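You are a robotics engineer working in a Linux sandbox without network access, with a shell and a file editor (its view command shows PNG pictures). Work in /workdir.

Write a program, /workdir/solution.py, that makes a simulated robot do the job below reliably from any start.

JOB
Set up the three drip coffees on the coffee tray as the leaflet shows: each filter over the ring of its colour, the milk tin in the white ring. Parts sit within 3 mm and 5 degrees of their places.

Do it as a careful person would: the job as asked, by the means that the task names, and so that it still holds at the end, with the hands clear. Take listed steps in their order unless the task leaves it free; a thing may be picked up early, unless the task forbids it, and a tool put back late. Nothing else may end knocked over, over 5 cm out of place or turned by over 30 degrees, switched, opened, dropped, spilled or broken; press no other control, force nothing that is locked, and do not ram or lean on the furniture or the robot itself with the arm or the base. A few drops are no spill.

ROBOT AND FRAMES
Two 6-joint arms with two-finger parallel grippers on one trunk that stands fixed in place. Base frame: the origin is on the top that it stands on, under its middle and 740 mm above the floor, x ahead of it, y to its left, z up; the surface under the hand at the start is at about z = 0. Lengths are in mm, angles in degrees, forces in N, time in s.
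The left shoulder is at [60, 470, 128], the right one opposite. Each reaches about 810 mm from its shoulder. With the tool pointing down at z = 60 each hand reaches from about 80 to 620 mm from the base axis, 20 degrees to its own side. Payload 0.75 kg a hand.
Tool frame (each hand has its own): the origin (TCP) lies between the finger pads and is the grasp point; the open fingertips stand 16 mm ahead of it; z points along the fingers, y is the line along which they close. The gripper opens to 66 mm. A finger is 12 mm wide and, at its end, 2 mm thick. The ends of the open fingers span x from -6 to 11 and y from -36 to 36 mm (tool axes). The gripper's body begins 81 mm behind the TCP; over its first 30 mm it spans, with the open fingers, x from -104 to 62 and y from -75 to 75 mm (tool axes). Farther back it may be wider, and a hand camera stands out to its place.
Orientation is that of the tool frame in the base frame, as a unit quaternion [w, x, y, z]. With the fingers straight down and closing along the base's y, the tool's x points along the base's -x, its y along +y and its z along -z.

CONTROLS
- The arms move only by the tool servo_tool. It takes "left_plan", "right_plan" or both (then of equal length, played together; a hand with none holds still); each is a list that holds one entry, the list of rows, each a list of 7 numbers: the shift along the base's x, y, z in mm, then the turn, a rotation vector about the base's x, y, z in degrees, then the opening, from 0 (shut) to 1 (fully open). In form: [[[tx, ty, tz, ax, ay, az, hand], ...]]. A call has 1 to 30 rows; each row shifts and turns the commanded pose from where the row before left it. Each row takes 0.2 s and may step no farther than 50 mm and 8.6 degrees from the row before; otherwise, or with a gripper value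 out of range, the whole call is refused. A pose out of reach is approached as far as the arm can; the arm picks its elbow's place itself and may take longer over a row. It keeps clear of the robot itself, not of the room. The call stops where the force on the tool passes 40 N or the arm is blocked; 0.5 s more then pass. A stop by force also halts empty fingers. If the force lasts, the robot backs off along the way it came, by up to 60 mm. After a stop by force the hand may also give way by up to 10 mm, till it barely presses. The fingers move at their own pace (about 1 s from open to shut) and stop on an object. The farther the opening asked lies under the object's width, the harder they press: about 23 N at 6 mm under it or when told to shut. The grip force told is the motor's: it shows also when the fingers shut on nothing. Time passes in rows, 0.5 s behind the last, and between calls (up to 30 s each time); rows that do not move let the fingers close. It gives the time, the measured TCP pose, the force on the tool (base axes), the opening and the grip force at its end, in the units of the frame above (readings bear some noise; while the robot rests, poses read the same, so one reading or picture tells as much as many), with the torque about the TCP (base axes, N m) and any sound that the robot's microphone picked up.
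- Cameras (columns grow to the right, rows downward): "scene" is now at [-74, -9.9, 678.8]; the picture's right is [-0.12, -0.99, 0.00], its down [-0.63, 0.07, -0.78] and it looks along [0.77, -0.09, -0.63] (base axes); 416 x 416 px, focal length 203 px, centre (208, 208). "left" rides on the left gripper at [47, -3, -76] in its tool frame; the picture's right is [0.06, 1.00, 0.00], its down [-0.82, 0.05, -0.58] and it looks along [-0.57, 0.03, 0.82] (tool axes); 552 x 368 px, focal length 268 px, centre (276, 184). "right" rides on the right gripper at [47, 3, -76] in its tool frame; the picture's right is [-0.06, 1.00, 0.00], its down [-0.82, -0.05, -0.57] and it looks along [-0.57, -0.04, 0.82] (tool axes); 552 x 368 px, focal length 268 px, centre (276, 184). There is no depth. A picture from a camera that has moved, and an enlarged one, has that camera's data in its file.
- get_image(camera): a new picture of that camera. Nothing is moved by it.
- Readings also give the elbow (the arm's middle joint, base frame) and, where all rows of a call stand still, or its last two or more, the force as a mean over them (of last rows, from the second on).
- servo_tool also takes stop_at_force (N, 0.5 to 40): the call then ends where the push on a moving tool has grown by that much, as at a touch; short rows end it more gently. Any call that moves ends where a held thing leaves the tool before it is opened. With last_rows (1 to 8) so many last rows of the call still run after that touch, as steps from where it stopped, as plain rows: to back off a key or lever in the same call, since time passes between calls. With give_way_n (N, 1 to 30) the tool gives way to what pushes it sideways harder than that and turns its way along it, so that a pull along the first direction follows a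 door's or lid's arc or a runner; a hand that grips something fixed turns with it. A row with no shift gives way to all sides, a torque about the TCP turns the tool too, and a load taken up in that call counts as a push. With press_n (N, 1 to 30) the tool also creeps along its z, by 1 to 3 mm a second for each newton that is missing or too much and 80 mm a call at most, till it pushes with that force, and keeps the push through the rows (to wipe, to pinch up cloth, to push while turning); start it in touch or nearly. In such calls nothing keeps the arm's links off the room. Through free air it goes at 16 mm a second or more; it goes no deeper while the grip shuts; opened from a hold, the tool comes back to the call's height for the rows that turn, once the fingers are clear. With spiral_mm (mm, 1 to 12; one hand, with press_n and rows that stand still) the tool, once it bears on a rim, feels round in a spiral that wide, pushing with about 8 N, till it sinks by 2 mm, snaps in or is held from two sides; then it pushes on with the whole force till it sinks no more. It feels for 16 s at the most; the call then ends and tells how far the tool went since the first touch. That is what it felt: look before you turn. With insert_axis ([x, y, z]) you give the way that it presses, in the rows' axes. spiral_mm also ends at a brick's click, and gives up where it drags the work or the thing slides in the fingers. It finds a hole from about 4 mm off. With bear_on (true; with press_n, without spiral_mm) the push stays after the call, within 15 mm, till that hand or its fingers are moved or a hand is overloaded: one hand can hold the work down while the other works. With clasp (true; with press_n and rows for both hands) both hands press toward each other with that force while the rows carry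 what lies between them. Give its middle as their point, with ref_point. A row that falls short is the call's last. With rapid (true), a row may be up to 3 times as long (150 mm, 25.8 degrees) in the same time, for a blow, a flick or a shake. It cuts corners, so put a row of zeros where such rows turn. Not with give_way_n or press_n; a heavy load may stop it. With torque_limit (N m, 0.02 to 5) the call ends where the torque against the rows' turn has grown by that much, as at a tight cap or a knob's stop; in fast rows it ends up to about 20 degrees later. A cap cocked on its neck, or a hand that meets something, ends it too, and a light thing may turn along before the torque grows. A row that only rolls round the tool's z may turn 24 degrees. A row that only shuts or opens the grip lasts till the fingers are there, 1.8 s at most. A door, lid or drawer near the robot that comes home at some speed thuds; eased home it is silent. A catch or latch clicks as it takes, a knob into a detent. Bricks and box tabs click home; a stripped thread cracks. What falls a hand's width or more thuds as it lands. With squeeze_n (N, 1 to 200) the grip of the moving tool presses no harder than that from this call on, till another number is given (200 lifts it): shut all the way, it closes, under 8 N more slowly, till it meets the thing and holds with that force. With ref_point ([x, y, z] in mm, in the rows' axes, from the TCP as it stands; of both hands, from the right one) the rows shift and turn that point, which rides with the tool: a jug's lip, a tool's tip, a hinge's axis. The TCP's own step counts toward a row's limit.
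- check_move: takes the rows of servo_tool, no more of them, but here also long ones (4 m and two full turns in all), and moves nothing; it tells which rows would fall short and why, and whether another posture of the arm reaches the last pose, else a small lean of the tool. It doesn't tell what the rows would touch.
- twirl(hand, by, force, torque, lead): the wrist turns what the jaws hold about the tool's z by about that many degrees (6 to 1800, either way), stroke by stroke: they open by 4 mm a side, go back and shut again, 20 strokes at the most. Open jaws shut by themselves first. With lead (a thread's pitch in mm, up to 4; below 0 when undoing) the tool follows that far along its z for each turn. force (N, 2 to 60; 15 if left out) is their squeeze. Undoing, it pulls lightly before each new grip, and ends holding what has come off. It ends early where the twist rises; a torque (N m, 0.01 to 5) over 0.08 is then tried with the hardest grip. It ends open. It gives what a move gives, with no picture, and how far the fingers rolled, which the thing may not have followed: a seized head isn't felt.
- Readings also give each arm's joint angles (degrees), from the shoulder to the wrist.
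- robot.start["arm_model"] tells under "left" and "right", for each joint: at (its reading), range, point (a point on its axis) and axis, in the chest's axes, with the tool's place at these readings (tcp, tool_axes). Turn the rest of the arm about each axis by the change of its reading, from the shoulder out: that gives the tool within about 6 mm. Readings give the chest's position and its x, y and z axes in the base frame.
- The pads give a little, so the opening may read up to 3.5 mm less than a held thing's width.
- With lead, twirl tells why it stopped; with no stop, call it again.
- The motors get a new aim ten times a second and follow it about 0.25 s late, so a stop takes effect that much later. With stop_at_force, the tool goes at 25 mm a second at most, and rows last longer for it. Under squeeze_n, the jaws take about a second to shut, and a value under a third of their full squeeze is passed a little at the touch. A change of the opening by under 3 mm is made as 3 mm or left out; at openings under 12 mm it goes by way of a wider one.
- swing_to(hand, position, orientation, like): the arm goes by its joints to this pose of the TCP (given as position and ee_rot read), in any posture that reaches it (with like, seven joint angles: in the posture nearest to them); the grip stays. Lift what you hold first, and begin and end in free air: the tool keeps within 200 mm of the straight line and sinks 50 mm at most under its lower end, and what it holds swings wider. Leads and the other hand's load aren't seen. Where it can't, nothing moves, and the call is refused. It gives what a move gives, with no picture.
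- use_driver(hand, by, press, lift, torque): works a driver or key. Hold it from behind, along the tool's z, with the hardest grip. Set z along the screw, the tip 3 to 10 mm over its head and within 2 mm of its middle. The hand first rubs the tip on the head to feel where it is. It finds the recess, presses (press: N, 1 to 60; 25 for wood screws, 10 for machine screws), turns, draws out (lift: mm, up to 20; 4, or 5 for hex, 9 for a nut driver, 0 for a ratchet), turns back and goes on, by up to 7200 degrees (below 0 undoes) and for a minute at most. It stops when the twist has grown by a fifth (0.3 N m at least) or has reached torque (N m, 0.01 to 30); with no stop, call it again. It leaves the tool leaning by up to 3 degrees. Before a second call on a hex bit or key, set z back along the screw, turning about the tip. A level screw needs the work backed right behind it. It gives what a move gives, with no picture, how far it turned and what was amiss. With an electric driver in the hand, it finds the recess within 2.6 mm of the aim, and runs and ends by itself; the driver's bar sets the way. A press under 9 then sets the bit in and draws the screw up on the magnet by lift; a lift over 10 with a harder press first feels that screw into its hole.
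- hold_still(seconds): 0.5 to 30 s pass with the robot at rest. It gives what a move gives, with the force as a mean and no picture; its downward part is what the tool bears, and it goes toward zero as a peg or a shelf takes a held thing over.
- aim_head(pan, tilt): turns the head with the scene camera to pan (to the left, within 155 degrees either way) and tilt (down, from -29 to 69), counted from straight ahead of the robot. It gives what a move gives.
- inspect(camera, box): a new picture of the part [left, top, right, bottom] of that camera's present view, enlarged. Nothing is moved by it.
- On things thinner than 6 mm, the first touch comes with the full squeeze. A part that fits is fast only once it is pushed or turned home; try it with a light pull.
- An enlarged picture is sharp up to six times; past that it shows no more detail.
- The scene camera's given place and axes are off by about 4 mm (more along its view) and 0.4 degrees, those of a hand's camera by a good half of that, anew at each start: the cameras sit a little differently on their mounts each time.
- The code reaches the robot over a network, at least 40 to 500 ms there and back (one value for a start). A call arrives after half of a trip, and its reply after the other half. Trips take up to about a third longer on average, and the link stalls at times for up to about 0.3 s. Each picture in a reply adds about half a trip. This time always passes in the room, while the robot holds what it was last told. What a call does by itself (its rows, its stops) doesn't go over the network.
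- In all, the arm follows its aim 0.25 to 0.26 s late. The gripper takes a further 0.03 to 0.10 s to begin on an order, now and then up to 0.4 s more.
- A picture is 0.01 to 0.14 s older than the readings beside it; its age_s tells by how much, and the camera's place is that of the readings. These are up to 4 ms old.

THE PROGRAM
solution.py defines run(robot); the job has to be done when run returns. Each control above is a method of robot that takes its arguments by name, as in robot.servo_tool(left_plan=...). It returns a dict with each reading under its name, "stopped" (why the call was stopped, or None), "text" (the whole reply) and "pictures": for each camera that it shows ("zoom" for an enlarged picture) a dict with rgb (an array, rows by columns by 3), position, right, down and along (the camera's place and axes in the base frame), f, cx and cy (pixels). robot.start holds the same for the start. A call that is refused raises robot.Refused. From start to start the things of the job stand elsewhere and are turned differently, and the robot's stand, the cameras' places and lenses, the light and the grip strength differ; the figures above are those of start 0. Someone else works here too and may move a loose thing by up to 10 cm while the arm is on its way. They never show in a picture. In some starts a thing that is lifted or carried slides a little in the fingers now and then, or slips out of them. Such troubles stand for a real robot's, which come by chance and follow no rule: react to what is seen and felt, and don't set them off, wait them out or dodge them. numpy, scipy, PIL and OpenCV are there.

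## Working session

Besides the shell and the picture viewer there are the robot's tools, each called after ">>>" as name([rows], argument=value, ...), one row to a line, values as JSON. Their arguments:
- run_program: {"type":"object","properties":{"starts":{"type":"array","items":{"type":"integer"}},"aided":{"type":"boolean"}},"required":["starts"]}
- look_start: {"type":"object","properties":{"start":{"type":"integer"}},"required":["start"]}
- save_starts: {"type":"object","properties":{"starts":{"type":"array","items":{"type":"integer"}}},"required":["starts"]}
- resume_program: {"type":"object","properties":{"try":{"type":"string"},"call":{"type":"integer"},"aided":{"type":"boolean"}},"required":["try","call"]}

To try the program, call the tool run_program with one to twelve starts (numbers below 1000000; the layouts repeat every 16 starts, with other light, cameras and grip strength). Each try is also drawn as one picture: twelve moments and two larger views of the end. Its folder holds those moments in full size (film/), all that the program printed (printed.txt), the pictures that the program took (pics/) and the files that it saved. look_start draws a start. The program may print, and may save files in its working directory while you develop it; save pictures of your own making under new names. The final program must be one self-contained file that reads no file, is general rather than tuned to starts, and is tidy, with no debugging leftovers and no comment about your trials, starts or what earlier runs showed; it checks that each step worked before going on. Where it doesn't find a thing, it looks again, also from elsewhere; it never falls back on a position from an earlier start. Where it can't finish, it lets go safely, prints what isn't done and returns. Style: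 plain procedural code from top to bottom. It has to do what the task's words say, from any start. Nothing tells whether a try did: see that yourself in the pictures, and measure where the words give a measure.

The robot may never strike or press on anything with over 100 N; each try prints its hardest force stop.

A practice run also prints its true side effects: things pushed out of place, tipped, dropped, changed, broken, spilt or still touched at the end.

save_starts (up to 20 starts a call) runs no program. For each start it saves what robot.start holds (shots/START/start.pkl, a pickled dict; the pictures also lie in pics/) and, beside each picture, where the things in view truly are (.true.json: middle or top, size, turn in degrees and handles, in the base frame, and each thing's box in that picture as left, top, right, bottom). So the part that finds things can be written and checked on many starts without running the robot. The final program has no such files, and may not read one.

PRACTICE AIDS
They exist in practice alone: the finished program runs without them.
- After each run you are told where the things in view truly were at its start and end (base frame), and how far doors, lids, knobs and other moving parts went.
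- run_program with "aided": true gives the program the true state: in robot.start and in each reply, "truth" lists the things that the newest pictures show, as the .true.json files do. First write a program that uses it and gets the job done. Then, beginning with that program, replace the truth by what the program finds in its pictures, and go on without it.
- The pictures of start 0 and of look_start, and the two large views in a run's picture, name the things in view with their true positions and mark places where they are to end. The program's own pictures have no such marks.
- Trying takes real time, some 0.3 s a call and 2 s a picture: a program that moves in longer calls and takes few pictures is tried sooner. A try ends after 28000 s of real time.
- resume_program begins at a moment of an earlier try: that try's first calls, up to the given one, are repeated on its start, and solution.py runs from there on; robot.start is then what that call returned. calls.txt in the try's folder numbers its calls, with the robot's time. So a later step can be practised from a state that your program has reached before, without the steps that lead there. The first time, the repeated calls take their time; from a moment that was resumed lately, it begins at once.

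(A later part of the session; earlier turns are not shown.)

```bash
cd /workdir; cat src/g_motion.py src/h_look.py
```

```text
# ---------------------------------------------------------------- moving an arm

# The hand lies off its reading by: joint offsets, sag of four joints per N m, shift and
# tilt of the shoulder, shift and tilt of the tool, and a rest that holds only nearby.
ERROR_SIZES = np.r_[np.array([1, 1, 1, 2, 2, 3, 0.3, 0.5, 2, 2]) * DEG, 6, 6, 3, 0.5 * DEG, 0.5 * DEG,
                    0.7, 0.7, 0.7, 0.3 * DEG, 0.3 * DEG, [0.5] * 3, [0.12 * DEG] * 3]
NEARBY = slice(20, 26)
# A joint rests off its command by a sag, and by friction against its last motion.
SAG_PER_TORQUE = np.array([0, -0.18, -0.13, -1.6, -1.0, 0]) * DEG
FRICTION = np.array([0.33, 0.15, 0, 0, 0.1, 0.2]) * DEG
FRICTION_PER_TORQUE = np.array([0, 0.09, 0.135, 0, 0, 0]) * DEG
MOST_LEAD = np.array([0.8, 0.8, 2.0, 0.8, 2.0, 0.8]) * DEG
SQUEEZE = 16
NUDGE = 4.0


def new_arm(hand, reply):
    arm = {"hand": hand, "errors": np.zeros(len(ERROR_SIZES)), "spread": np.diag(ERROR_SIZES ** 2),
           "directions": np.zeros(6), "lead": np.zeros(6), "opening": FULL_OPENING, "held": None,
           "looked_from": np.zeros(3)}
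    note_reading(arm, reply)
    return arm


def note_reading(arm, reply):
    hand = arm["hand"]
    w, x, y, z = reply[hand + "_ee_rot"]
    arm["read"] = np.array(reply[hand + "_position"], float), Rotation.from_quat([x, y, z, w]).as_matrix()
    arm["q"] = inverse(hand, *arm["read"])[0]
    arm["width"] = reply[hand + "_opening"]
    arm["posture"] = list(reply[hand + "_joint angles"])


def true_pose(hand, q, errors):
    """Where the tool truly is at these joint readings."""
    sag = np.r_[0, errors[6:10], 0] * gravity_torques(hand, q)
    position, axes = forward(hand, q + errors[:6] + sag)[:2]
    tilt = turn([*errors[13:15], 0])
    position = tilt @ (position + axes @ errors[15:18] - SHOULDER[hand]) + SHOULDER[hand]
    return (position + errors[10:13] + errors[20:23],
            turn(errors[23:]) @ tilt @ axes @ turn([*errors[18:20], 0]))


def pose_of(arm):
    return true_pose(arm["hand"], arm["q"], arm["errors"])


def twist_between(start, end):
    return np.r_[end[0] - start[0], turn_of(end[1] @ start[1].T)]


def joints_for(arm, pose):
    """The readings at which the tool truly takes the pose; short of reach it leans more."""
    hand, aim = arm["hand"], pose
    for _ in range(3):
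        q = inverse(hand, *aim)[0]
        read, true = forward(hand, q), true_pose(hand, q, arm["errors"])
        aim = read[0] + pose[0] - true[0], pose[1] @ true[1].T @ read[1]
    return inverse(hand, *leaned(hand, aim, 2))[0]


def lag_of(arm, q, directions):
    """How far the commands lead the joints when these come in the given directions."""
    torques = gravity_torques(arm["hand"], q)
    return SAG_PER_TORQUE * torques + directions * (FRICTION + FRICTION_PER_TORQUE * np.abs(torques))


def command_for(arm, q, directions):
    command = q + lag_of(arm, q, directions) + arm["lead"]
    command[2] = max(command[2], LOWEST[2])
    return forward(arm["hand"], command)[:2]


def swing(robot, arm, command):
    """Moves the arm by its joints, which also makes its commanded pose known."""
    x, y, z, w = Rotation.from_matrix(command[1]).as_quat().tolist()
    try:
        note_reading(arm, robot.swing_to(hand=arm["hand"], position=command[0].tolist(),
                                         orientation=[w, x, y, z], like=arm["posture"]))
    except robot.Refused:
        command = arm["read"]
    arm["command"] = command


def send(robot, arm, commands):
    """Plays commanded poses as rows. Returns whether they ran without a stop."""
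    rows = []
    for command in commands:
        twist = twist_between(arm["command"], command) / [1, 1, 1, DEG, DEG, DEG]
        count = int(max(np.linalg.norm(twist[:3]) / 48, np.linalg.norm(twist[3:]) / 8.4)) + 1
        rows += [[*(twist / count).tolist(), arm["opening"] / FULL_OPENING]] * count
        arm["command"] = command
    for first in range(0, len(rows), 30):
        reply = robot.servo_tool(**{arm["hand"] + "_plan": [rows[first:first + 30]]}, squeeze_n=SQUEEZE)
        note_reading(arm, reply)
        if reply["stopped"]:
            arm["directions"], arm["lead"] = np.zeros(6), np.zeros(6)
            swing(robot, arm, command_for(arm, arm["q"], 0))
            return False
    return True


def set_opening(robot, arm, opening):
    arm["opening"] = opening
    return send(robot, arm, [arm["command"]] * 2)


def follow(robot, arm, corners):
    """Takes the tool along straight legs, each begun and ended slowly."""
    pose, q, commands = pose_of(arm), arm["q"], []
    arm["lead"] = np.zeros(6)
    for corner in corners:
        way = distance_between(pose, corner)
        times = np.linspace(0, 1, int(min(27, 2 + way / 40 + 0.7 * np.sqrt(way))) + 1)
        shares = times ** 2 * (3 - 2 * times)
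        path = np.array([q] + [joints_for(arm, each)
                               for each in poses_between(arm["hand"], pose, corner, shares[1:])])
        directions = np.clip(np.diff(path, axis=0) / np.diff(shares)[:, None] / (0.04 * DEG), -1, 1)
        leg = [command_for(arm, q, 0.7 * directions[0])]
        leg += [command_for(arm, each, direction) for each, direction in zip(path[1:], directions)]
        if len(commands) + len(leg) > 29:
            if not send(robot, arm, commands):
                return False
            commands = []
        pose, q, commands = corner, path[-1], commands + leg
        arm["directions"] = directions[-1]
    return send(robot, arm, commands)


def place_of(pose, point):
    return pose[0] + pose[1] @ point


def nudge(robot, arm, shift, axes, point, way):
    """A small step that shifts a point of the tool, and turns the tool toward the axes if it can.

    The wrist makes the fine corrections. The three big joints stick, so they only go on
    in the directions that the way of approach asks of them.
    """
    hand, q, last = arm["hand"], arm["q"], arm["directions"]
    position, read, joint_axes, joint_points = forward(hand, q)
    slopes = np.c_[np.cross(joint_axes, position + read @ point - joint_points), joint_axes].T
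    onward = np.linalg.solve(slopes, np.r_[way, 0, 0, 0])
    allowed = np.where(np.abs(onward) > 0.04 * DEG, np.sign(onward), np.rint(last))[:3]
    low = np.r_[np.where(allowed < 0, -1, -1e-6), -1, -1, -1]
    high = np.r_[np.where(allowed > 0, 1, 1e-6), 1, 1, 1]
    weights = 1 / np.array([0.3, 0.3, 0.6, 1.5 * DEG, 1.5 * DEG, 1.0 * DEG])
    wanted = np.r_[shift, turn_of(axes @ pose_of(arm)[1].T)]
    step = lsq_linear(np.vstack([slopes * weights[:, None], np.eye(6) / (5 * DEG)]),
                      np.r_[wanted * weights, np.zeros(6)], (low, high)).x
    lead = inverse(hand, *arm["command"])[0] - q - lag_of(arm, q, last)
    arm["lead"] = np.clip((arm["lead"] + lead) / 2, -MOST_LEAD, MOST_LEAD)
    arm["directions"] = np.where(np.abs(step) > 0.02 * DEG, np.sign(step), last)
    return send(robot, arm, [command_for(arm, q + step, arm["directions"])])


def ease_to(robot, arm, pose, point, way, tolerance, gate=0.0):
    """Feeds a point of the tool along the way to where the pose puts it, and mends its aim.

    The gate, so far before the end, is passed only when well aimed. Returns whether the
    point got there, or stuck just short of it and well past the gate.
    """
    waits, pushes, nearest, outside = 0, 0, np.inf, True
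    for _ in range(30):
        miss = place_of(pose, point) - place_of(pose_of(arm), point)
        ahead = miss @ way
        aside = miss - ahead * way
        if ahead < nearest - 1:
            nearest, pushes = ahead, 0
        if outside and ahead < gate:
            waits, outside = 0, False
        advance = np.clip(ahead, 0, NUDGE)
        if ahead < 1.2 and np.linalg.norm(aside) < tolerance + max(0, -ahead - 1) / 2 + waits / 8:
            return True
        if ahead > gate > 0 and np.linalg.norm(aside) > 1.1 + waits / 8:
            advance = min(advance, max(0, ahead - gate - 3))
        waits += advance < 1.2
        pushes += advance / NUDGE / (2 if ahead > gate + 4 > 4 else 1)
        if pushes > 4.5:
            break
        if not nudge(robot, arm, aside + advance * way, pose[1], point, way):
            return False
    return ahead < (min(gate - 2, 4) if gate else 2.5)


def travel(robot, world, arm, pose, anyhow=False):
    """Takes the hand and what it holds to a pose, over the things in between.

    With anyhow, it takes the highest way where no way keeps the usual room.
    """
    hand, held, start = arm["hand"], arm["held"], pose_of(arm)
    load = None if held is None else load_of(held, arm["hold"])
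    opening = arm["width"] if held else max(arm["width"], arm["opening"])
    corners = route(world, hand, start, pose, opening, standing(world, held), load)
    if corners is None:
        if not anyhow:
            return False
        corners = [raised(hand, start, 320, 0), raised(hand, pose, 320, 0), pose]
    ways = [distance_between(a, b) for a, b in zip([start] + corners, corners)]
    return follow(robot, arm, [corner for corner, way in zip(corners[:-1], ways) if way > 1] + [pose])


def park(robot, world, arm):
    """Takes the hand out of the way and out of the head camera's sight."""
    home = HOME[arm["hand"]], pointing(0, 0)
    for _ in range(3):
        if distance_between(pose_of(arm), home) > 50:
            travel(robot, world, arm, home, anyhow=True)


# ---------------------------------------------------------------- looking with a hand

def find_mount(arm, picture):
    """Where the hand's camera truly sits on the tool, by how it sees the open fingers."""
    view = view_of(picture)
    view["p"], view["R"] = hold_of(arm["read"], view)
    fingers = dict(new_part("fingers", None, [0, 0, 0]), lines=FINGER_LINES)
    steps = np.c_[view["R"].T * [[0.6], [0.6], [1.5]], np.zeros((3, 3))]
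    twist, _ = best_twist(view, *visible_outline(view, fingers, []),
                          twist_grid((steps[0], 12), (steps[1], 12), (steps[2], 6)), np.zeros(3), 1.2)
    shift_body(view, -twist, np.zeros(3))
    share, _ = fit([(view, fingers)], [loose([view], 3, 0.3, [0, 0, 10])], [], (3, 2, 1.5))[0]
    return share, (view["p"], view["R"])


def carried(pose, hold):
    """The place and axes of something that rides with the tool."""
    return {"p": pose[0] + pose[1] @ hold[0], "R": pose[1] @ hold[1]}


def hand_view(arm, picture):
    view = dict(view_of(picture), **carried(pose_of(arm), arm["mount"]))
    position, axes = arm["mount"]
    view["blocks"] = gripper_blocks((-position @ axes, axes.T), arm["width"], 1.5, False)
    return view


def fade_nearby_error(arm):
    """Lets go of the error that held only where the hand last looked from."""
    position = pose_of(arm)[0]
    kept = 0.95 * np.exp(-np.linalg.norm(position - arm["looked_from"]) / 150)
    arm["looked_from"] = position
    arm["errors"][NEARBY] *= kept
    arm["spread"][NEARBY] *= kept
    arm["spread"][:, NEARBY] *= kept
    arm["spread"][NEARBY, NEARBY] += (1 - kept ** 2) * np.diag(ERROR_SIZES[NEARBY] ** 2)


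def error_slopes(arm):
    """How the tool's true pose changes with each of the arm's errors."""
    pose = pose_of(arm)
    return np.array([twist_between(pose, true_pose(arm["hand"], arm["q"], arm["errors"] + step)) / step.sum()
                     for step in np.diag(0.01 * ERROR_SIZES)]).T


def coarse_twist(view, sightings, parts, spread, pivot):
    """The twist of the hand, within its spread, that lays the known things on the edges."""
    outlines = [visible_outline(view, part, parts) for _, part in sightings]
    points, tangents = (np.vstack(each) for each in zip(*outlines))
    if len(points) < 30:
        return np.zeros(6)
    sample = points[::len(points) // 60 + 1]
    slopes = np.array([(project(view, pivot + (sample - pivot) @ turn(step[3:]).T + step[:3])
                        - project(view, sample)).ravel() / 1e-4 for step in 1e-4 * np.eye(6)]).T
    root = np.linalg.cholesky(spread)
    _, sizes, ways = np.linalg.svd(slopes @ root / np.sqrt(len(sample)), full_matrices=False)
    axes = [(root @ way * 3 / count, count) for way, size, most in zip(ways, sizes, (22, 22, 5, 3))
            if (count := min(most, int(1.5 * size)))]
    if not axes:
        return np.zeros(6)
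    return -best_twist(view, points, tangents, twist_grid(*axes), pivot, 1.5)[0]


def in_sight(view, parts, farthest):
    middles = np.array([middle_of(part) for part in parts])
    depths = (middles - view["p"]) @ view["R"][:, 2]
    seen = inside(view, project(view, middles), -80) & (depths > 20) & (depths < farthest)
    return [part for part, shows in zip(parts, seen) if shows]


def between_pads(part, pose):
    """The unknown for a held part: it can shift and swing along the pads, but hardly across."""
    unknown = loose([part], [3, 0.6, 3], [1.5, 4, 1.5], pose[0] + 10 * pose[1][:, 2])
    frame = np.kron(np.eye(2), pose[1])
    unknown["prior"] = frame @ unknown["prior"] @ frame.T
    return unknown


def follow_handles(view, part, others):
    """Turns a chamber about its axis, by up to 25 degrees, till its handles lie on their edges."""
    for degrees, count in ((1.5, 16), (0.4, 6)):
        points, tangents = visible_outline(view, part, others, 1.0)
        own = np.linalg.norm(((points - part["p"]) @ part["R"])[:, :2], axis=1) > 30
        if own.sum() < 15:
            return
        twists = twist_grid((np.r_[0, 0, 0, degrees * DEG * part["R"][:, 2]], count))
        twist, score = best_twist(view, points[own], tangents[own], twists, part["p"], 1.2)
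        if score < 0.2:
            return
        shift_body(part, twist, part["p"])


def find_held(view, part, pose, others):
    """Fits the held part; if it isn't where it was, searches along the pads. Returns its share."""
    share, _ = fit([(view, part)], [between_pads(part, pose)], others)[0]
    pivot, (x, y, z) = pose[0] + 10 * pose[1][:, 2], pose[1].T
    twists = twist_grid((np.r_[x, 0, 0, 0], 10), (np.r_[z, 0, 0, 0], 12), (np.r_[0, 0, 0, 2 * DEG * y], 10))
    before = dict(part)
    for swung, enough in ((0, 0.7), (35, 0.5), (-35, 0.5)):
        if share >= enough:
            break
        trial = dict(before)
        shift_body(trial, np.r_[0, 0, 0, swung * DEG * y], pivot)
        points, tangents = visible_outline(view, trial, others)
        if len(points) > 10:
            shift_body(trial, best_twist(view, points, tangents, twists, pivot, 2.0)[0], pivot)
        better, count = fit([(view, trial)], [between_pads(trial, pose)], others)[0]
        if better > share + 0.1 and count > 30:
            part.update(p=trial["p"], R=trial["R"])
            share = better
    if part["kind"] == "chamber":
        follow_handles(view, part, others)
    return share


def find_again(view, part, others):
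    """Searches a finger's width around a part's place, also for it tipped. Returns its share."""
    trial = dict(part)
    pixel = np.linalg.norm(middle_of(part) - view["p"]) / view["f"]
    for shift, degrees in ((3.0, 5.0), (1.0, 2.0)):
        points, tangents = visible_outline(view, trial, others)
        if len(points) < 20:
            return 0
        pivot = points.mean(0)
        twists = tilts_and_shifts(trial, [(shift, 4), (shift, 4), (shift, 3)], degrees, 3)
        blur = max(1.0, round(0.6 * shift / pixel))
        shift_body(trial, best_twist(view, points, tangents, twists, pivot, blur)[0], pivot)
    share, _ = fit([(view, trial)], [loose([trial], 3, 3, pivot)], others, (3, 2, 1.5, 1.5))[0]
    if share > max(0.5, part.get("share", 0) + 0.1):
        part.update(p=trial["p"], R=trial["R"], share=share)
    return part.get("share", 0)


def look(robot, world, arm, watched=None, shift=1.0, degrees=0.2):
    """Takes a picture with the hand and learns from it where the hand truly is.

    The held part and the watched one are fitted too, the latter as far as the shift and
    the degrees allow. Both get "share", the share of their outline that was found, and
    the view that is returned gets that share for all that stands in sight. What should
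    show but doesn't is marked as doubted.
    """
    fade_nearby_error(arm)
    picture = robot.get_image(camera=arm["hand"])["pictures"][arm["hand"]]
    view, pose, held = hand_view(arm, picture), pose_of(arm), arm["held"]
    riders = [view]
    if held:
        held.update(carried(pose, arm["hold"]))
        held["share"] = find_held(view, held, pose, standing(world, held))
        arm["hold"] = hold_of(pose, held)
        riders.append(held)
    if watched:
        watched["share"] = 0
    parts = in_sight(view, standing(world, held), 650)
    if not parts:
        return dict(view, share=0)
    marks = [dict(part) for part in parts]
    slopes = error_slopes(arm)
    spread = slopes @ arm["spread"] @ slopes.T
    hand = {"bodies": riders, "pivot": pose[0], "prior": np.linalg.inv(spread)}
    sightings = [(view, mark) for mark in marks]
    hand["twist"] = coarse_twist(view, sightings, marks + riders[1:], spread, pose[0])
    for body in riders:
        shift_body(body, hand["twist"], pose[0])
    unknowns = [loose([mark], shift, degrees, mark["p"]) if part is watched
                else loose([mark], [0.5, 0.5, 0.3], 0.2, mark["p"]) for part, mark in zip(parts, marks)]
    support = fit(sightings, [hand] + unknowns, marks + riders[1:], (7, 5, 3, 2, 1.5, 1.5))
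    found = sum(share * count for share, count in support) / (sum(count for _, count in support) + 20)
    if found > 0.3:
        gain = arm["spread"] @ slopes.T @ hand["prior"]
        arm["errors"] += gain @ hand["twist"]
        arm["spread"] -= gain @ (spread - hand["spread"]) @ gain.T
        for part, mark, (share, count) in zip(parts, marks, support):
            if part is watched:
                part["share"] = share
                if share > 0.35:
                    part.update(p=mark["p"], R=mark["R"])
            elif share < 0.2 and count > 45:
                part["doubted"] = True
    if held:
        held.update(carried(pose_of(arm), arm["hold"]))
    return dict(view, share=found, **carried(pose_of(arm), arm["mount"]))


def check_place(robot, world, arm, part, shift, degrees):
    """Looks at a part at rest and corrects its place. Returns the view if it was found."""
    view = look(robot, world, arm, part, shift, degrees)
    if part["share"] < 0.6:
        find_again(view, part, standing(world, part))
    if part["kind"] == "chamber" and part["share"] > 0.4:
        if not part.get("handles"):
            turn_handles(view, part, standing(world, part))
        follow_handles(view, part, standing(world, part))
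    return view if part["share"] > 0.4 else None


def overlooking(hand, place, distance, height, swerve=0):
    """A pose from which the hand's camera has the place in sight, so far out from the shoulder."""
    heading = heading_of(hand, place)
    position = SHOULDER[hand] * [1, 1, 0] + about_z(heading) @ [distance, 0, height]
    return leaned(hand, (position, pointing(heading + swerve * DEG, max(0, distance - 400) / 4 * DEG)), 20)


def get_bearings(robot, world, arm):
    """Finds the camera's mount, then the arm's errors from two high views of the tray.

    Returns whether the hand made out the things on the table.
    """
    hand, tray = arm["hand"], world["tray"]["p"]
    own_side = tray + 0.45 * (SHOULDER[hand] - tray) * [0, 1, 0]
    best, good = -1, 0
    for place, distance, height, swerve in ((own_side, 400, 210, 0), (tray, 480, 215, 8),
                                            (tray, 440, 240, -8), (own_side, 450, 180, 0)):
        if not travel(robot, world, arm, overlooking(hand, place, distance, height, swerve)):
            continue
        if best < 0.8:
            share, mount = find_mount(arm, robot.get_image(camera=hand)["pictures"][hand])
            if share > best:
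                best, arm["mount"] = share, mount
        good += look(robot, world, arm)["share"] > 0.3
        if good == 2:
            break
    return good > 0
```

```bash
cd /workdir; cat src/i_track.py src/j_job.py; cat dev/x_log.py dev/x_drop.py dev/build.sh dev/ev.sh
```

```text
# ---------------------------------------------------------------- keeping track of the table

def survey(robot, world, area):
    """With both hands parked, an enlarged view of an area of the table."""
    for arm in world["arms"].values():
        park(robot, world, arm)
    whole = robot.get_image(camera="scene")["pictures"]["scene"]
    world.setdefault("head", view_of(whole))
    corners = box_corners([*area[0], 0], [*area[1], 100])
    return head_view(world, stitched(whole, head_tiles(robot, world, corners, 70)))


def first_survey(robot, world):
    """Finds the tray, the mat, the leaflet and the parts. Returns whether the tray was found."""
    for pan, tilt in ((-6, 50), (0, 44), (-12, 56)):
        robot.aim_head(pan=pan, tilt=tilt)
        world.pop("head", None)
        view = survey(robot, world, WORK_AREA)
        if found := find_rings(view, []):
            break
    else:
        return False
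    world["rings"], world["tray"] = found
    world["mat"] = find_mat(view, world["tray"])
    refine_head(view, world, False)
    world["mat"] = find_mat(view, world["tray"])
    world["parts"] = find_parts(view, world, all_wanted(), WORK_AREA, standing(world))
    refine_head(view, world, False)
    world["mat"] = find_mat(view, world["tray"])
    refine_head(view, world, True)
    world["leaflet"], world["ground"] = find_leaflet(world["head"]), ground_of(world)
    return True


def missing_parts(world):
    wanted = all_wanted()
    for part in world["parts"]:
        wanted.remove((part["kind"], part["colour"]))
    return wanted


def forget(world, part):
    """Strikes off a part that isn't where it was thought to be, and what sat on it."""
    world["parts"] = [other for other in world["parts"] if other is not part]
    world["lost"].append(part)
    for other in world["parts"]:
        if other.get("seat") is part:
            forget(world, other)


def follow_tray(view, world):
    """Finds the tray anew if it has been moved, and with it what stands on it."""
    rings = [dict(ring) for ring in world["rings"].values()]
    placed = [part for part in world["parts"] if part.get("ring")]
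    support = fit([(view, ring) for ring in rings], [loose(rings, 0.3, 0.1, world["tray"]["p"])],
                  world["parts"], (2, 1.5))
    if sum((share - 0.25) * count for share, count in support) > 0:
        return
    found = find_rings(view, [])
    if found and np.linalg.norm(found[1]["p"] - world["tray"]["p"]) > 3:
        old, new = ([rings[colour]["p"] for colour in ("white", "red")] for rings in (world["rings"], found[0]))
        twist = np.r_[found[1]["p"] - world["tray"]["p"], turn_of(aligning(unit(old[0] - old[1]), unit(new[0] - new[1])))]
        for body in placed + list(world["rings"].values()) + [world["tray"]]:
            shift_body(body, twist, world["tray"]["p"])
        world["ground"] = ground_of(world)


def search_by_hand(robot, world):
    """Looks for the missing parts with the hands: where they were last, then all over the mat."""
    mat = world["mat"]
    places = [part["p"] for part in world["lost"][::-1] if (part["kind"], part["colour"]) in missing_parts(world)]
    places = places[:2] + [mat["p"] + mat["R"] @ [x, y, 0] for x, y in (
        (150, 100), (110, 330), (-110, 300), (150, -100), (110, -330), (-110, -300))]
    for place in places:
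        if not missing_parts(world):
            return
        arm = world["arms"][min(HANDS, key=lambda hand: np.linalg.norm(place - SHOULDER[hand]))]
        distance = np.interp(np.linalg.norm((place - SHOULDER[arm["hand"]])[:2]),
                             [310, 480, 640, 760], [230, 400, 470, 500])
        arm["opening"] = FULL_OPENING
        pose = overlooking(arm["hand"], place, distance, 235)
        if not (make_ready(robot, world, arm) and travel(robot, world, arm, pose)):
            continue
        view = look(robot, world, arm)
        area = np.array([place[:2] - 150, place[:2] + 150])
        world["parts"] += find_parts(view, world, missing_parts(world), area, standing(world))
        for part in world["lost"][::-1]:
            if ((part["kind"], part["colour"]) in missing_parts(world) and part.get("ring")
                    and placed_part(world, part["kind"], part["ring"]) is None
                    and placed_part(world, SEATS[part["kind"]][0], part["ring"]) is part["seat"]):
                part["share"] = 0
                if find_again(view, part, standing(world)) > 0.65:
                    world["parts"].append(part)
                    judge_seat(view, world, part)


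def resurvey(robot, world):
    """Looks over the table again, and finds anew the parts that aren't where they were."""
    view = survey(robot, world, WIDER_AREA)
    follow_tray(view, world)
    covered = [part.get("seat") for part in world["parts"]]
    for part in world["parts"]:
        part["costs"] = {}
        if part["kind"] in ("glass", "plate") and any(part is seat for seat in covered):
            continue
        trial = dict(part)
        share, count = fit([(view, trial)], [freedom(world, trial)], standing(world, part))[0]
        if share < (0.2 if part.get("ring") else 0.35) if count > 25 else part.get("doubted") and not part.get("ring"):
            forget(world, part)
        elif not part.get("ring") and share > 0.5 and np.linalg.norm(trial["p"] - part["p"]) > 3:
            part.update(p=trial["p"], R=trial["R"])
    for part in standing(world):
        part.pop("doubted", None)
    world["parts"] += find_parts(view, world, missing_parts(world), WIDER_AREA, standing(world))
    search_by_hand(robot, world)


def make_ready(robot, world, arm):
    """Gets the other hand out of the way. Returns whether this one knows where it is."""
    for other in world["arms"].values():
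        if other is not arm:
            park(robot, world, other)
    arm["ready"] = arm.get("ready") or get_bearings(robot, world, arm)
    return arm["ready"]


def set_level(view, world, part, height):
    """Fits a part anew that is known to stand level at that height."""
    rim = part["p"] + part["R"][:, 2] * SHAPES[part["kind"]]["rims"][0][1]
    part.update(p=np.r_[rim[:2], height], R=about_z(yaw_of(part["R"])))
    fit([(view, part)], [loose([part], [1.5, 1.5, 0.2], [0.05, 0.05, 0.5], part["p"])],
        standing(world, part), (2.5, 2, 1.5))


def judge_seat(view, world, part):
    """Notes how a part over its ring is amiss, if it is, and whether to set it once more."""
    goal = goal_of(world, part["kind"], part["ring"])
    seated = abs(part["p"][2] - goal["p"][2]) < 2.5 and part["R"][2, 2] > np.cos(4.5 * DEG)
    if seated:
        set_level(view, world, part, goal["p"][2])
    off = np.linalg.norm((part["p"] - world["rings"][part["ring"]]["p"])[:2])
    mendable = np.linalg.norm((part["p"] - goal["p"])[:2]) > 1 and part["kind"] != "disc"
    turned = 0
    if part["kind"] == "chamber":
        turned = abs((yaw_of(part["R"]) - yaw_of(goal["R"]) + np.pi / 2) % np.pi - np.pi / 2)
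    part["fault"] = ("doesn't sit level" if not seated else "is off its place" if off > 3
                     else "is turned" if turned > 5 * DEG else None)
    part["settings"] = part.get("settings", 0) + 1
    part["again"] = (part["settings"] < (5 if part["fault"] else 3)
                     and (not seated or turned > 3 * DEG or off > 2.2 and mendable))


# ---------------------------------------------------------------- taking and setting down

PINCH = np.array([0, 0, 10.0])
# A part is let go this far over its seat, so that it isn't dragged along it.
FALL = 2.8


def release(robot, arm, opening):
    """Opens the fingers and draws them back along their length."""
    arm["held"] = None
    set_opening(robot, arm, opening)
    follow(robot, arm, [backed_off(pose_of(arm), BACK_OFF)])


def check_hold(robot, world, arm, seat=None):
    """Looks how the part sits in the fingers. Returns what went wrong, or None."""
    view = look(robot, world, arm, seat, 0.7)
    if arm["held"]["share"] < 0.35:
        return "it can't be made out in the fingers"
    return "its seat can't be made out" if seat and view["share"] < 0.3 else None


def still_holds(arm):
    return arm["width"] > GRIPS[arm["held"]["kind"]][2] - 7


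def take(robot, world, arm, move):
    """Grips and lifts the part. Returns what went wrong, or None."""
    part = move["part"]
    low, _, width, wide, _ = GRIPS[part["kind"]]
    arm["opening"] = wide
    planned = gripping(part, move["lean"], move["take"])
    if not travel(robot, world, arm, backed_off(planned, BACK_OFF)):
        return "the hand didn't get to it"
    if not check_place(robot, world, arm, part, 1.0, 0.3 if part["R"][2, 2] > np.cos(DEG) else 3.0):
        forget(world, part)
        return "it isn't where it was"
    pose = gripping(part, move["lean"], move["take"])
    if distance_between(planned, pose) > 20 or any(other.get("doubted") for other in standing(world)):
        return "things have moved"
    pose = leaned(arm["hand"], pose, 3)
    if not (follow(robot, arm, [backed_off(pose, 16)]) and ease_to(robot, arm, pose, PINCH, pose[1][:, 2], 1.3)):
        release(robot, arm, wide)
        return "the fingers didn't get round it"
    set_opening(robot, arm, 0)
    if abs(arm["width"] + 1 - width) > 4.5:
        release(robot, arm, wide)
        forget(world, part)
        return "the fingers didn't close on it"
    pose = pose_of(arm)
    pinched = part["p"] + part["R"][:, 2] * low
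    part["p"] = part["p"] - pose[1][:, 1] * ((pinched - pose[0]) @ pose[1][:, 1])
    arm["held"], arm["hold"] = part, hold_of(pose, part)
    lifted = shifted(pose, (LIFT + depth_of(part)) * UP)
    part.update(seat=None, ring=None, costs={})
    if not (follow(robot, arm, [lifted]) and still_holds(arm)):
        return "it didn't come up with the hand"
    return check_hold(robot, world, arm)


def present_goal(world, move):
    """The move's goal by the latest knowledge of its seat."""
    goal = move["goal"]
    if goal.get("ring") is None:
        return goal
    return setting_down(goal_of(world, goal["kind"], goal["ring"]), move["lean"], move["put"])


def putting(world, arm, move):
    """The tool's pose that brings the part, as it is held, to its goal; None if there is none."""
    hand, (place, held_axes), goal = arm["hand"], arm["hold"], present_goal(world, move)
    seat = goal.get("seat")
    others = [part for part in standing(world, arm["held"]) if part is not seat]
    for swerve in (0,) if goal["kind"] == "chamber" and seat else (0, 10, -10, 20, -20):
        axes = gripping(goal, move["lean"], move["put"] + swerve * DEG)[1]
        axes = aligning(axes @ held_axes[:, 2], goal["R"][:, 2]) @ axes
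        if goal["kind"] == "chamber" and seat:
            off = yaw_of(goal["R"]) - yaw_of(axes @ held_axes)
            axes = about_z((off + np.pi / 2) % np.pi - np.pi / 2) @ axes
        level = axes
        for _ in range(3):
            axes = leaned(hand, (goal["p"] - axes @ place, axes), 3)[1]
        if np.linalg.norm(turn_of(axes @ level.T)) > 2.5 * DEG:
            continue
        for higher in range(25 if goal["kind"] == "disc" and seat else 4):
            pose = goal["p"] - axes @ place + higher * UP, axes
            points, margins = robot_points(hand, [pose, backed_off(pose, 20)], GRIPS[goal["kind"]][4])
            if (clearance(points, margins, others, [world["leaflet"]]).min() > -2 and reach_left(hand, pose) > 0
                    and clearance(points, margins, [seat] if seat else [], world["ground"]).min() > -1):
                return pose
    return None


def put(robot, world, arm, move, anyhow=False):
    """Carries the held part to its goal and lowers it. Returns what went wrong, or None."""
    hand, goal = arm["hand"], move["goal"]
    seat = goal.get("seat")
    watched = seat if seat and seat["kind"] != "ring" else None
    for _ in range(3):
        if (pose := putting(world, arm, move)) is None:
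            return "it has shifted too far in the fingers"
        rim = goal["p"][2] + move["rise"] - HOVER
        gate = max(0, rim - place_of(pose, arm["hold"][0])[2])
        over = leaned(hand, shifted(pose, (gate + HOVER) * UP), 5)
        if not (travel(robot, world, arm, over, anyhow) and still_holds(arm)):
            return "it didn't get to its place"
        for stop_at_height, tolerance in ((FALL, 0.7), (FALL, 0.9)) if seat else ((1.5, 3),):
            if (trouble := check_hold(robot, world, arm, watched)) and not anyhow:
                return trouble
            if (pose := putting(world, arm, move)) is None:
                return "it has shifted too far in the fingers"
            arrived = ease_to(robot, arm, shifted(pose, stop_at_height * UP), arm["hold"][0], -UP, tolerance,
                              gate - stop_at_height)
            if not still_holds(arm):
                return "it slipped out"
            if not arrived:
                break
        if arrived or anyhow:
            return None
        follow(robot, arm, [over])
    return "it doesn't go into its seat"


def let_go(robot, world, arm, move):
    """Opens the fingers, backs off, and looks whether the part stands where it should."""
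    part, goal = arm["held"], move["goal"]
    part.update(carried(pose_of(arm), arm["hold"]))
    release(robot, arm, GRIPS[part["kind"]][4])
    if goal.get("ring"):
        height = goal_of(world, part["kind"], goal["ring"])["p"][2]
    else:
        height = resting(world, part["p"][None, :2])[0][0, 2]
    part.update(p=np.r_[part["p"][:2], height], R=about_z(yaw_of(part["R"])),
                seat=goal.get("seat"), ring=goal.get("ring"))
    if not (view := check_place(robot, world, arm, part, [2, 2, 1], [1.5, 1.5, 3])):
        forget(world, part)
        return "it isn't where it was let go"
    if goal.get("ring"):
        judge_seat(view, world, part)
    elif rests_level(world, part):
        set_level(view, world, part, height)
    return None


def set_aside(robot, world, arm, move):
    """After trouble, sets down what the hand holds on a free spot nearby."""
    part, hand = arm["held"], arm["hand"]
    here = pose_of(arm)[0]
    spots = sorted(free_spots(world, part), key=lambda pair: np.linalg.norm((pair[0] - here)[:2]) / 50
                   + max(0, 30 - pair[1]) / 4 + stretch(hand, pair[0]))
    for spot, _ in spots[::2]:
        if not still_holds(arm):
            break
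        azimuth = heading_of(hand, spot)
        stop = setting_down(dict(part, p=spot, R=np.eye(3), seat=None, ring=None), move["lean"], azimuth)
        aside = dict(move, goal=stop, put=azimuth, rise=HOVER)
        if putting(world, arm, aside) is not None and put(robot, world, arm, aside, anyhow=True) is None:
            let_go(robot, world, arm, aside)
            return
    lose(robot, world, arm, move)


def lose(robot, world, arm, move):
    """Takes the hand away from a part that has left it, and notes where that part may be."""
    part, goal = arm["held"], move["goal"]
    part.update(carried(pose_of(arm), arm["hold"]))
    if goal.get("ring") and np.linalg.norm((part["p"] - goal["p"])[:2]) < 20:
        part.update({key: goal_of(world, part["kind"], goal["ring"])[key] for key in ("p", "seat", "ring")})
    forget(world, part)
    release(robot, arm, arm["width"] + 6 if still_holds(arm) else GRIPS[part["kind"]][4])


def do_move(robot, world, move):
    """Takes a part and sets it down. Returns what went wrong, or None."""
    arm, part = world["arms"][move["hand"]], move["part"]
    if not make_ready(robot, world, arm):
        return "the hand's camera doesn't make out the table"
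    trouble = take(robot, world, arm, move) or put(robot, world, arm, move)
    if trouble is None:
        return let_go(robot, world, arm, move)
    if arm["held"] and not still_holds(arm):
        lose(robot, world, arm, move)
        return "it slipped out"
    part.setdefault("failed", []).append(move)
    if arm["held"]:
        set_aside(robot, world, arm, move)
    return trouble


# ---------------------------------------------------------------- the job

MOST_MOVES, MOST_TROUBLES = 70, 14


def name_of(kind, colour):
    return f"{colour} {kind}" if colour else kind


def set_up(robot, world):
    """Moves part after part. It ends when a fresh look shows nothing more that can be done."""
    search_by_hand(robot, world)
    troubles, just_looked = 0, False
    for _ in range(MOST_MOVES):
        move = next_move(world)
        if move is None and just_looked or troubles == MOST_TROUBLES:
            return
        trouble = do_move(robot, world, move) if move else None
        if trouble:
            print(f"The {name_of(move['part']['kind'], move['part']['colour'])}: {trouble}.")
            troubles += 1
        just_looked = move is None
        if trouble or move is None or any(part.get("doubted") for part in standing(world)):
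            resurvey(robot, world)


def report(world):
    faults = [f"there is no {goal['kind']} at the {goal['ring']} ring" for goal in open_goals(world, COUNT)]
    faults += [f"the {part['kind']} at the {part['ring']} ring {part['fault']}"
               for part in world["parts"] if part.get("ring") and part["fault"]]
    print("Not done: " + "; ".join(faults) + "." if faults else "The three coffees and the tin are set up.")


def run(robot):
    world = {"arms": {hand: new_arm(hand, robot.start) for hand in HANDS}, "parts": [], "lost": []}
    rows = [[[0, 0, 20, 0, 0, 0, 1]] * 2]
    robot.servo_tool(left_plan=rows, right_plan=rows)
    for hand, arm in world["arms"].items():
        swing(robot, arm, (HOME[hand], pointing(0, 0)))
    if not first_survey(robot, world):
        print("Not done: the coffee tray wasn't found, and nothing was moved.")
        return
    set_up(robot, world)
    for arm in world["arms"].values():
        park(robot, world, arm)
    report(world)


# ======== dev logging
import pickle as _pk, time as _tm, traceback as _tb, copy as _cp
_LOG=[]; _SNAP={}; _TXT=[]; _S={'n':0,'truth':[], 't0':_tm.process_time()}
np.set_printoptions(precision=1,suppress=True,linewidth=200)
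def note(*a):
    _TXT.append('%3d '%_S['n']+' '.join(str(x) for x in a))
def _strip(r): return dict(r,pictures={k:{a:b for a,b in p.items() if a!='rgb'} for k,p in r.get('pictures',{}).items()})
class _Rec:
    def __init__(s,robot):
        s.r=robot; s.start=robot.start; s.Refused=robot.Refused; _LOG.append(('start',{},_strip(robot.start)))
    def __getattr__(s,name):
        f=getattr(s.r,name)
        def g(**kw):
            _S['n']+=1
            r=f(**kw); _LOG.append((name,kw,_strip(r)))
            if r.get('stopped'): note('STOPPED',name,r['stopped'])
            if 'time' in r: _S['time']=r['time']
            for k in r:
                if 'sound' in k or 'hear' in k: note('SOUND',r[k])
            return r
        return g
def _nm(p): return p['kind']+':'+str(p['colour'] or '')
def _light(world): return {k:v for k,v in world.items() if k!='head'}
_o={k:globals()[k] for k in 'look do_move run ease_to resurvey follow judge_seat find_again forget set_aside search_by_hand find_parts putting'.split()}
def look(robot,world,arm,watched=None,*a,**k):
    _SNAP[_S['n']+1]=_cp.deepcopy((_light(world),arm,watched,a))
    p0=pose_of(arm); h0=arm.get('hold'); w0=None if watched is None else dict(watched)
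    v=_o['look'](robot,world,arm,watched,*a,**k); d=twist_between(p0,pose_of(arm)); t='   look f%.2f d%s %s'%(v['share'],d[:3],d[3:]/DEG)
    if arm['held']: d=twist_between(h0,arm['hold']); t+=' held %.2f %s %s w%.1f'%(arm['held']['share'],d[:3],d[3:]/DEG,arm['width'])
    if watched is not None: d=twist_between((w0['p'],w0['R']),(watched['p'],watched['R'])); t+=' %s %.2f %s %s'%(watched['kind'],watched.get('share',0),d[:3],d[3:]/DEG)
    note(t)
    for p in standing(world):
        if p.get('doubted'): note('DOUBT',_nm(p),p['p'])
    return v
def find_again(view,part,others):
    w0=dict(part); r=_o['find_again'](view,part,others); d=twist_between((w0['p'],w0['R']),(part['p'],part['R'])); note('AGAIN',_nm(part),'%.2f>%.2f'%(w0.get('share',0),r),d[:3],d[3:]/DEG); return r
def ease_to(robot,arm,pose,point,way,tol,gate=0.0):
    n=_S['n']; r=_o['ease_to'](robot,arm,pose,point,way,tol,gate); note('   ease' if r else 'EASE FAILED',_S['n']-n,place_of(pose_of(arm),point)-place_of(pose,point),'tilt %.1f'%(np.linalg.norm(turn_of(pose_of(arm)[1]@pose[1].T))/DEG)); return r
def forget(world,part): note('FORGET',_nm(part),part['p']); _o['forget'](world,part)
def set_aside(*a): note('ASIDE'); _o['set_aside'](*a)
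def search_by_hand(robot,world):
    if missing_parts(world): note('HANDSEARCH',missing_parts(world))
    _o['search_by_hand'](robot,world)
def find_parts(view,world,wanted,*a,**k):
    r=_o['find_parts'](view,world,wanted,*a,**k)
    if len(wanted)>8: note('FOUND',len(r),'least %.2f'%min(p['share'] for p in r))
    elif wanted: note('FOUND',[(_nm(p),p['p'].round().tolist(),p['R'][:,2].round(2).tolist(),round(p['share'],2)) for p in r])
    return r
def resurvey(robot,world,*a,**k):
    _SNAP['r%d'%(_S['n']+1)]=_cp.deepcopy(_light(world)); note('RESURVEY'); r=_o['resurvey'](robot,world,*a,**k)
    if missing_parts(world): note('MISSING',missing_parts(world))
    return r
def judge_seat(view,world,p):
    z=p['p'][2]; tilt=np.arccos(min(1,p['R'][2,2]))/DEG; _o['judge_seat'](view,world,p)
    note('REDO off' if p['again'] else '   ok off',(p['p']-world['rings'][p['ring']]['p'])[:2].round(1),'dz %.1f tilt %.1f'%(z-goal_of(world,p['kind'],p['ring'])['p'][2],tilt),'yaw %.1f'%((yaw_of(p['R'])-yaw_of(world['tray']['R']))/DEG%180-90) if p['kind']=='chamber' else '',p['fault'] or '')
def do_move(robot,world,m):
    _S['world']=world; p,g,h=m['part'],m['goal'],m['hand']
    note('MOVE t%.0f'%_S.get('time',0),_nm(p),p['p'].round(),'->',g.get('ring') or g['p'].round(),h,'lean %.0f take %.0f put %.0f cost %.0f'%(m['lean']/DEG,(m['take']-heading_of(h,p['p']))/DEG,(m['put']-heading_of(h,g['p']))/DEG,m['cost']))
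    t=_o['do_move'](robot,world,m)
    if t: note('TROUBLE',t)
    return t
def run(robot):
    try: _o['run'](_Rec(robot))
    except Exception: note('CRASH',_tb.format_exc()); print(_tb.format_exc()[-600:])
    note('END cpu %.0f'%(_tm.process_time()-_S['t0']))
    if type(robot).__name__!='Replay':
        open('notes.txt','w').write('\n'.join(_TXT)+'\n'); _pk.dump((_LOG,_SNAP,{k:v for k,v in _S.get('world',{}).get('head',{}).items() if k in('p','R','f','centre')}),open('log.pkl','wb'))


# ======== experiment: how parts come to rest after a fall
_look2=look
def look(robot,world,*a,**k):
    v=_look2(robot,world,*a,**k)
    for p in standing(world): p.pop('doubted',None)
    return v
def set_up(robot, world):
    rng=np.random.default_rng(int(abs(world['tray']['p'][0]*1000)))
    _S['world']=world
    for part in list(world['parts']):
        goal=dict(part,p=np.r_[part['p'][:2],8],R=about_z(yaw_of(part['R'])),seat=None,ring=None,failed=[])
        part['failed']=[dict(hand=h,lean=l*DEG,take=heading_of(h,part['p'])) for h in HANDS for l in (0,8)]
        move=best_move(world,part,goal,standing(world,part))
        if not move: continue
        for p in standing(world): p.pop('doubted',None)
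        arm=world['arms'][move['hand']]
        if not make_ready(robot,world,arm): continue
        t=take(robot,world,arm,move)
        if t:
            note('TROUBLE',t)
            if arm['held']: release(robot,arm,66)
            continue
        h=rng.uniform(50,140); pose=raised(arm['hand'],pose_of(arm),pose_of(arm)[0][2]+h,0)
        tip=rng.uniform(10,45)*DEG*rng.choice([-1,1]); p2=(pose[0],turn(pose[1][:,1]*tip)@pose[1])
        if reach_left(arm['hand'],p2)<5: tip=-tip; p2=(pose[0],turn(pose[1][:,1]*tip)@pose[1])
        if reach_left(arm['hand'],p2)<5: tip=0; p2=pose
        follow(robot,arm,[pose,p2]); arm['held']=None; pose=p2
        arm['opening']=min(66,arm['width']+6)
        follow(robot,arm,[raised(arm['hand'],pose,pose[0][2]+40,20)])
        r=robot.hold_still(seconds=2)
        arm['opening']=66
        d=np.interp(np.linalg.norm((part['p']-SHOULDER[arm['hand']])[:2]),[310,480,640,760],[230,400,470,500])
        travel(robot,world,arm,overlooking(arm['hand'],part['p'],d,235),True)
        look(robot,world,arm)
        ts=[t for t in _LOG[-1][2].get('truth',[]) if part['kind'] in t['name'].split() and (part['colour'] or '') in t['name']]
        t=min(ts,key=lambda t:np.linalg.norm(np.array(t['centre'])-part['p']),default=None)
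        note('DROP',_nm(part),part['p'].round(),'h %.0f lean %.0f tip %.0f'%(h+16,move['lean']/DEG,tip/DEG),t and (t['centre'],t['tilt'],t['yaw']))
        if t: part['p']=np.r_[t['centre'][:2],8.]; part['R']=np.eye(3)
    _SNAP['r%d'%(_S['n']+1)]=_cp.deepcopy(_light(world)); survey(robot,world,WIDER_AREA)
def report(world): pass
#!/bin/bash
# dev/build.sh [extra files]: solution.py = src parts + extras
cd /workdir
cat src/[a-y]_*.py "$@" > solution.py
python3 -m py_compile solution.py && echo built $(wc -l < solution.py) lines
#!/bin/bash
# events of runs, with the move that they belong to
for r in "$@"; do echo "== $r"; awk '/ MOVE /{m=$0; next} /^ *[0-9]+ [A-Z][A-Z]/{if(m!=""&&$2!="END"&&!($2=="FOUND"&&$4=="least")){print m; m=""} print}' /workdir/runs/$r/notes.txt | cut -c1-220; done
```

```bash
cd /workdir/dev; cat t14.py; echo ------; cat t17.py; echo -----; cat lib.py; echo ----; cat t50.py; echo; cat t49.py; cat sub.py
```

```text
exec(open('dev/lib.py').read()); exec(open('dev/data.py').read())
import time
def do(s):
    L=log_of(s); truth=truth_parts(things_of(L)); t0=time.time()
    whole=L[0][1]['pictures']['scene']; tiles=[r['pictures']['zoom'] for t,r in L if t=='tile']
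    world={'head':view_of(whole),'whole':whole}; view=view_of(stitched(whole,tiles)); p0,R0=view['p'].copy(),view['R'].copy()
    world['rings'],world['tray']=find_rings(view,[]); world['mat']=find_mat(view,world['tray']); world['parts']=[]
    refine_head(view,world,False); world['mat']=find_mat(view,world['tray'])
    world['parts']=find_parts(view,world,all_wanted(),WORK_AREA,list(world['rings'].values()))
    refine_head(view,world,False); world['mat']=find_mat(view,world['tray']); refine_head(view,world,True); t1=time.time()
    A=[];B=[];M=[]
    for p in world['parts']+list(world['rings'].values()):
        c=[t for t in truth if t['kind']==p['kind'] and t['colour']==p['colour']]
        if not c: continue
        t=min(c,key=lambda t:np.linalg.norm(middle_of(t)-middle_of(p))); M.append((p,t))
    A=np.array([middle_of(p) for p,t in M]);B=np.array([middle_of(t) for p,t in M])
    ok=np.linalg.norm(A-B,axis=1)<15; X=np.c_[np.tile([1,0],ok.sum()),np.tile([0,1],ok.sum()),np.c_[-A[ok,1],A[ok,0]].ravel()]
    k=np.linalg.lstsq(X,(B-A)[ok,:2].ravel(),rcond=None)[0]; E=B-A-np.c_[k[0]-k[2]*A[:,1],k[1]+k[2]*A[:,0],0*A[:,0]]
    print(s,'n',len(world['parts']),'t %.0f'%(t1-t0),'minshare %.2f'%min(p['share'] for p in world['parts']),'cam',view['p']-p0,turn_of(view['R']@R0.T)/DEG,'med',np.median(abs(E),0))
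    for (p,t),e in zip(M,E):
        tilt=np.degrees(np.arccos(min(1,p['R'][2,2]))); dy=(np.degrees(np.arctan2(p['R'][1,0],p['R'][0,0])-np.arctan2(t['R'][1,0],t['R'][0,0]))+90)%180-90
        if np.linalg.norm(e[:2])>1.8 or abs(e[2])>2 or abs(tilt-t.get('tilt',0))>3 or (p['kind']=='chamber' and abs(dy)>3): print('   ',p['kind'],p['colour'],p['p'],'e',e,'tilt %.0f/%d'%(tilt,t.get('tilt',0)),'dyaw %.0f'%dy,'%.2f'%p.get('share',0))
    cv2.imwrite(f'viz/d{s}.png',draw(view,world['parts']+list(world['rings'].values())+[world['mat']],1))
    pickle.dump({k:v for k,v in world.items()},open(f'/tmp/world{s}.pkl','wb'))
for s in (eval(sys.argv[1]) if len(sys.argv)>1 else range(16)): do(s)
------
exec(open('dev/lib.py').read()); exec(open('dev/data.py').read())
import time
def do(s):
    W=pickle.load(open(f'/tmp/world{s}.pkl','rb')); W['leaflet']=find_leaflet(W['head']); W['ground']=ground_of(W); t0=time.time(); out=[]
    for k in range(30):
        if not open_goals(W,COUNT): break
        m=next_move(W)
        if m is None: out.append('STUCK '+str([(p['kind'],p['colour'],p['p'].round()) for p in W['parts'] if not p.get('ring')][:3])); break
        p,g=m['part'],m['goal']; h=m['hand']
        txt='%s%s>%s %s%.0f/%.0f/%.0f c%.0f'%(p['kind'][:2],(p['colour'] or ' ')[0].upper().strip(),(g.get('ring') or '(%d,%d)'%tuple(g['p'][:2]))[:None if not g.get('ring') else 1],h[0].upper(),m['lean']/DEG,(m['take']-heading_of(h,p['p']))/DEG,(m['put']-heading_of(h,g['p']))/DEG,m['cost'])
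        if not g.get('ring'): txt='**(%d,%d)'%tuple(p['p'][:2])+txt
        if not g.get('ring') or m['cost']>11: out.append(txt)
        p.update(costs={},p=g['p'].copy(),R=about_z(yaw_of(g['R'])),ring=g.get('ring'),seat=g.get('seat'))
        if p['kind']=='disc' and g.get('ring'): p['p'][2]=126
        if not g.get('ring'): p['p'][2]=22 if p['p'][2]>20 else 8
    print(s,'t%.0f'%(time.time()-t0),k,' | '.join(out),flush=True)
for s in eval(sys.argv[1]): do(s)
-----
import glob,pickle,sys,json
sys.path.insert(0,'/workdir/dev')
for _f in sorted(glob.glob('/workdir/src/[a-y]_*.py')): exec(compile(open(_f).read(),_f,'exec'))
np.set_printoptions(precision=2,suppress=True,linewidth=200)
def truth_parts(things):
    out=[]
    for t in things:
        n=t['name']; c=np.array(t['centre'])
        if 'tray' in n:
            for col,dx,dy in (('white',1,1),('teal',1,-1),('gold',-1,1),('red',-1,-1)):
                out.append(new_part('ring',col,[c[0]+52*dx,c[1]+52*dy,22]))
            continue
        kind=[k for k in ('glass','tin','plate','chamber','disc','lid') if k in n.split()]
        if not kind: continue
        kind=kind[0]; col=n.split()[0] if kind in('plate','chamber','lid') else None
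        p=new_part(kind,col,c-[0,0,HEIGHT[kind]/2],about_z(t['yaw']*DEG)); p['tilt']=t['tilt']; p['handles']=True
        out.append(p)
    return out
def draw(view,parts,scale=2,only=None,col=(255,0,255)):
    im=cv2.resize(view['rgb'][:,:,::-1],None,fx=scale,fy=scale,interpolation=cv2.INTER_CUBIC)
    for part in (only or parts):
        P,T=visible_outline(view,part,parts)
        for u in project(view,P):
            x,y=np.rint((u+.5)*scale-.5).astype(int); im[y:y+1+(scale>1),x:x+1+(scale>1)]=col
    return im
def mat(q): return Rotation.from_quat([q[1],q[2],q[3],q[0]]).as_matrix()
def shade(view,im,D=300):
    h,w=view['rgb'].shape[:2]; uu,vv=np.meshgrid(np.arange(w),np.arange(h))
    d=np.c_[(uu.ravel()-view['centre'][0])/view['f'],(vv.ravel()-view['centre'][1])/view['f'],np.ones(h*w)]@view['R'].T
    m=hidden_by_blocks(view['p']+D*d,view['p'],view['blocks']).reshape(h,w).astype(np.uint8)
    m=cv2.resize(m,im.shape[1::-1],interpolation=cv2.INTER_NEAREST)
    cv2.drawContours(im,cv2.findContours(m,cv2.RETR_LIST,cv2.CHAIN_APPROX_NONE)[0],-1,(0,255,0),1); return im
----
from t49 import *
import time
for run in sys.argv[1:]:
    R,w,view,truth=last_survey(run); truth=[t for t in truth if 'tilt' in t and t['centre'][2]>0 and 'tray' not in t['name'] and 'shirt' not in t['name']]
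    w['parts']=[]; w['lost']=[]; t0=time.time()
    wanted=[(k,t['name'].split()[0] if k in('plate','chamber','lid') else None) for t in truth for k in COUNT if k in t['name'].split()]
    wanted=all_wanted()
    w['parts']=find_parts(view,w,wanted,WIDER_AREA,standing(w),least=0.6); print('upright',len(w['parts']),time.time()-t0)
    w['parts']+=find_parts(view,w,missing_parts(w),WIDER_AREA,standing(w),True); print(time.time()-t0)
    for p in [p for p in w['parts'] if is_fallen(p) or p['share']<0.7]:
        t=min(truth,key=lambda t:np.linalg.norm(t['centre']-middle_of(p)))
        print(p['kind'],p['colour'],'%.2f'%p['share'],middle_of(p).round(),'tilt %.0f'%(np.arccos(p['R'][2,2])/DEG),'|',t['name'],(middle_of(p)-t['centre']).round(),t['tilt'])
    print('missing',missing_parts(w))
    pickle.dump({k:v for k,v in w.items() if k!='head'},open(f'/tmp/fallen_{run}.pkl','wb'))
    cv2.imwrite(f'/workdir/viz/{run}.png',draw(view,standing(w),1))

from lib import *
from replay import *
import copy
def last_survey(run):
    R=Replay(run); k=[k for k in R.S if isinstance(k,str)][-1]; w=copy.deepcopy(R.S[k]); 
    n=max(n for n,(name,kw,r) in enumerate(R.L) if name=='get_image' and kw['camera']=='scene')
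    whole=R.reply(n)['pictures']['scene']; tiles=[]; m=n+1
    while m<len(R.L) and R.L[m][0]=='inspect': tiles.append(R.reply(m)['pictures']['zoom']); m+=1
    w['head']=dict(view_of(whole),p=R.H['p'],R=R.H['R'])
    truth={ (t['name'],tuple(t['centre'])):t for k in range(n,m) for t in R.L[k][2].get('truth',[])}
    return R,w,head_view(w,stitched(whole,tiles)),list(truth.values())
if __name__=='__main__':
    ims=[]
    for run in sys.argv[1:]:
        R,w,view,truth=last_survey(run); ims.append(view['rgb'][60:,60:1900,::-1]); print(view['rgb'].shape,view['f'])
        print([(t['name'],t['centre'],t['tilt']) for t in truth if t.get('tilt',0)>25])
    W=min(i.shape[1] for i in ims); cv2.imwrite('/workdir/viz/a.png',np.vstack([i[:,:W] for i in ims]))
def sub(f,a,b):
    s=open(f).read(); assert s.count(a)==1,(f,a,s.count(a)); open(f,'w').write(s.replace(a,b))
def between(f,start,end,b):
    s=open(f).read(); i=s.index(start); j=s.index(end,i) if end else len(s); open(f,'w').write(s[:i]+b+s[j:])
```

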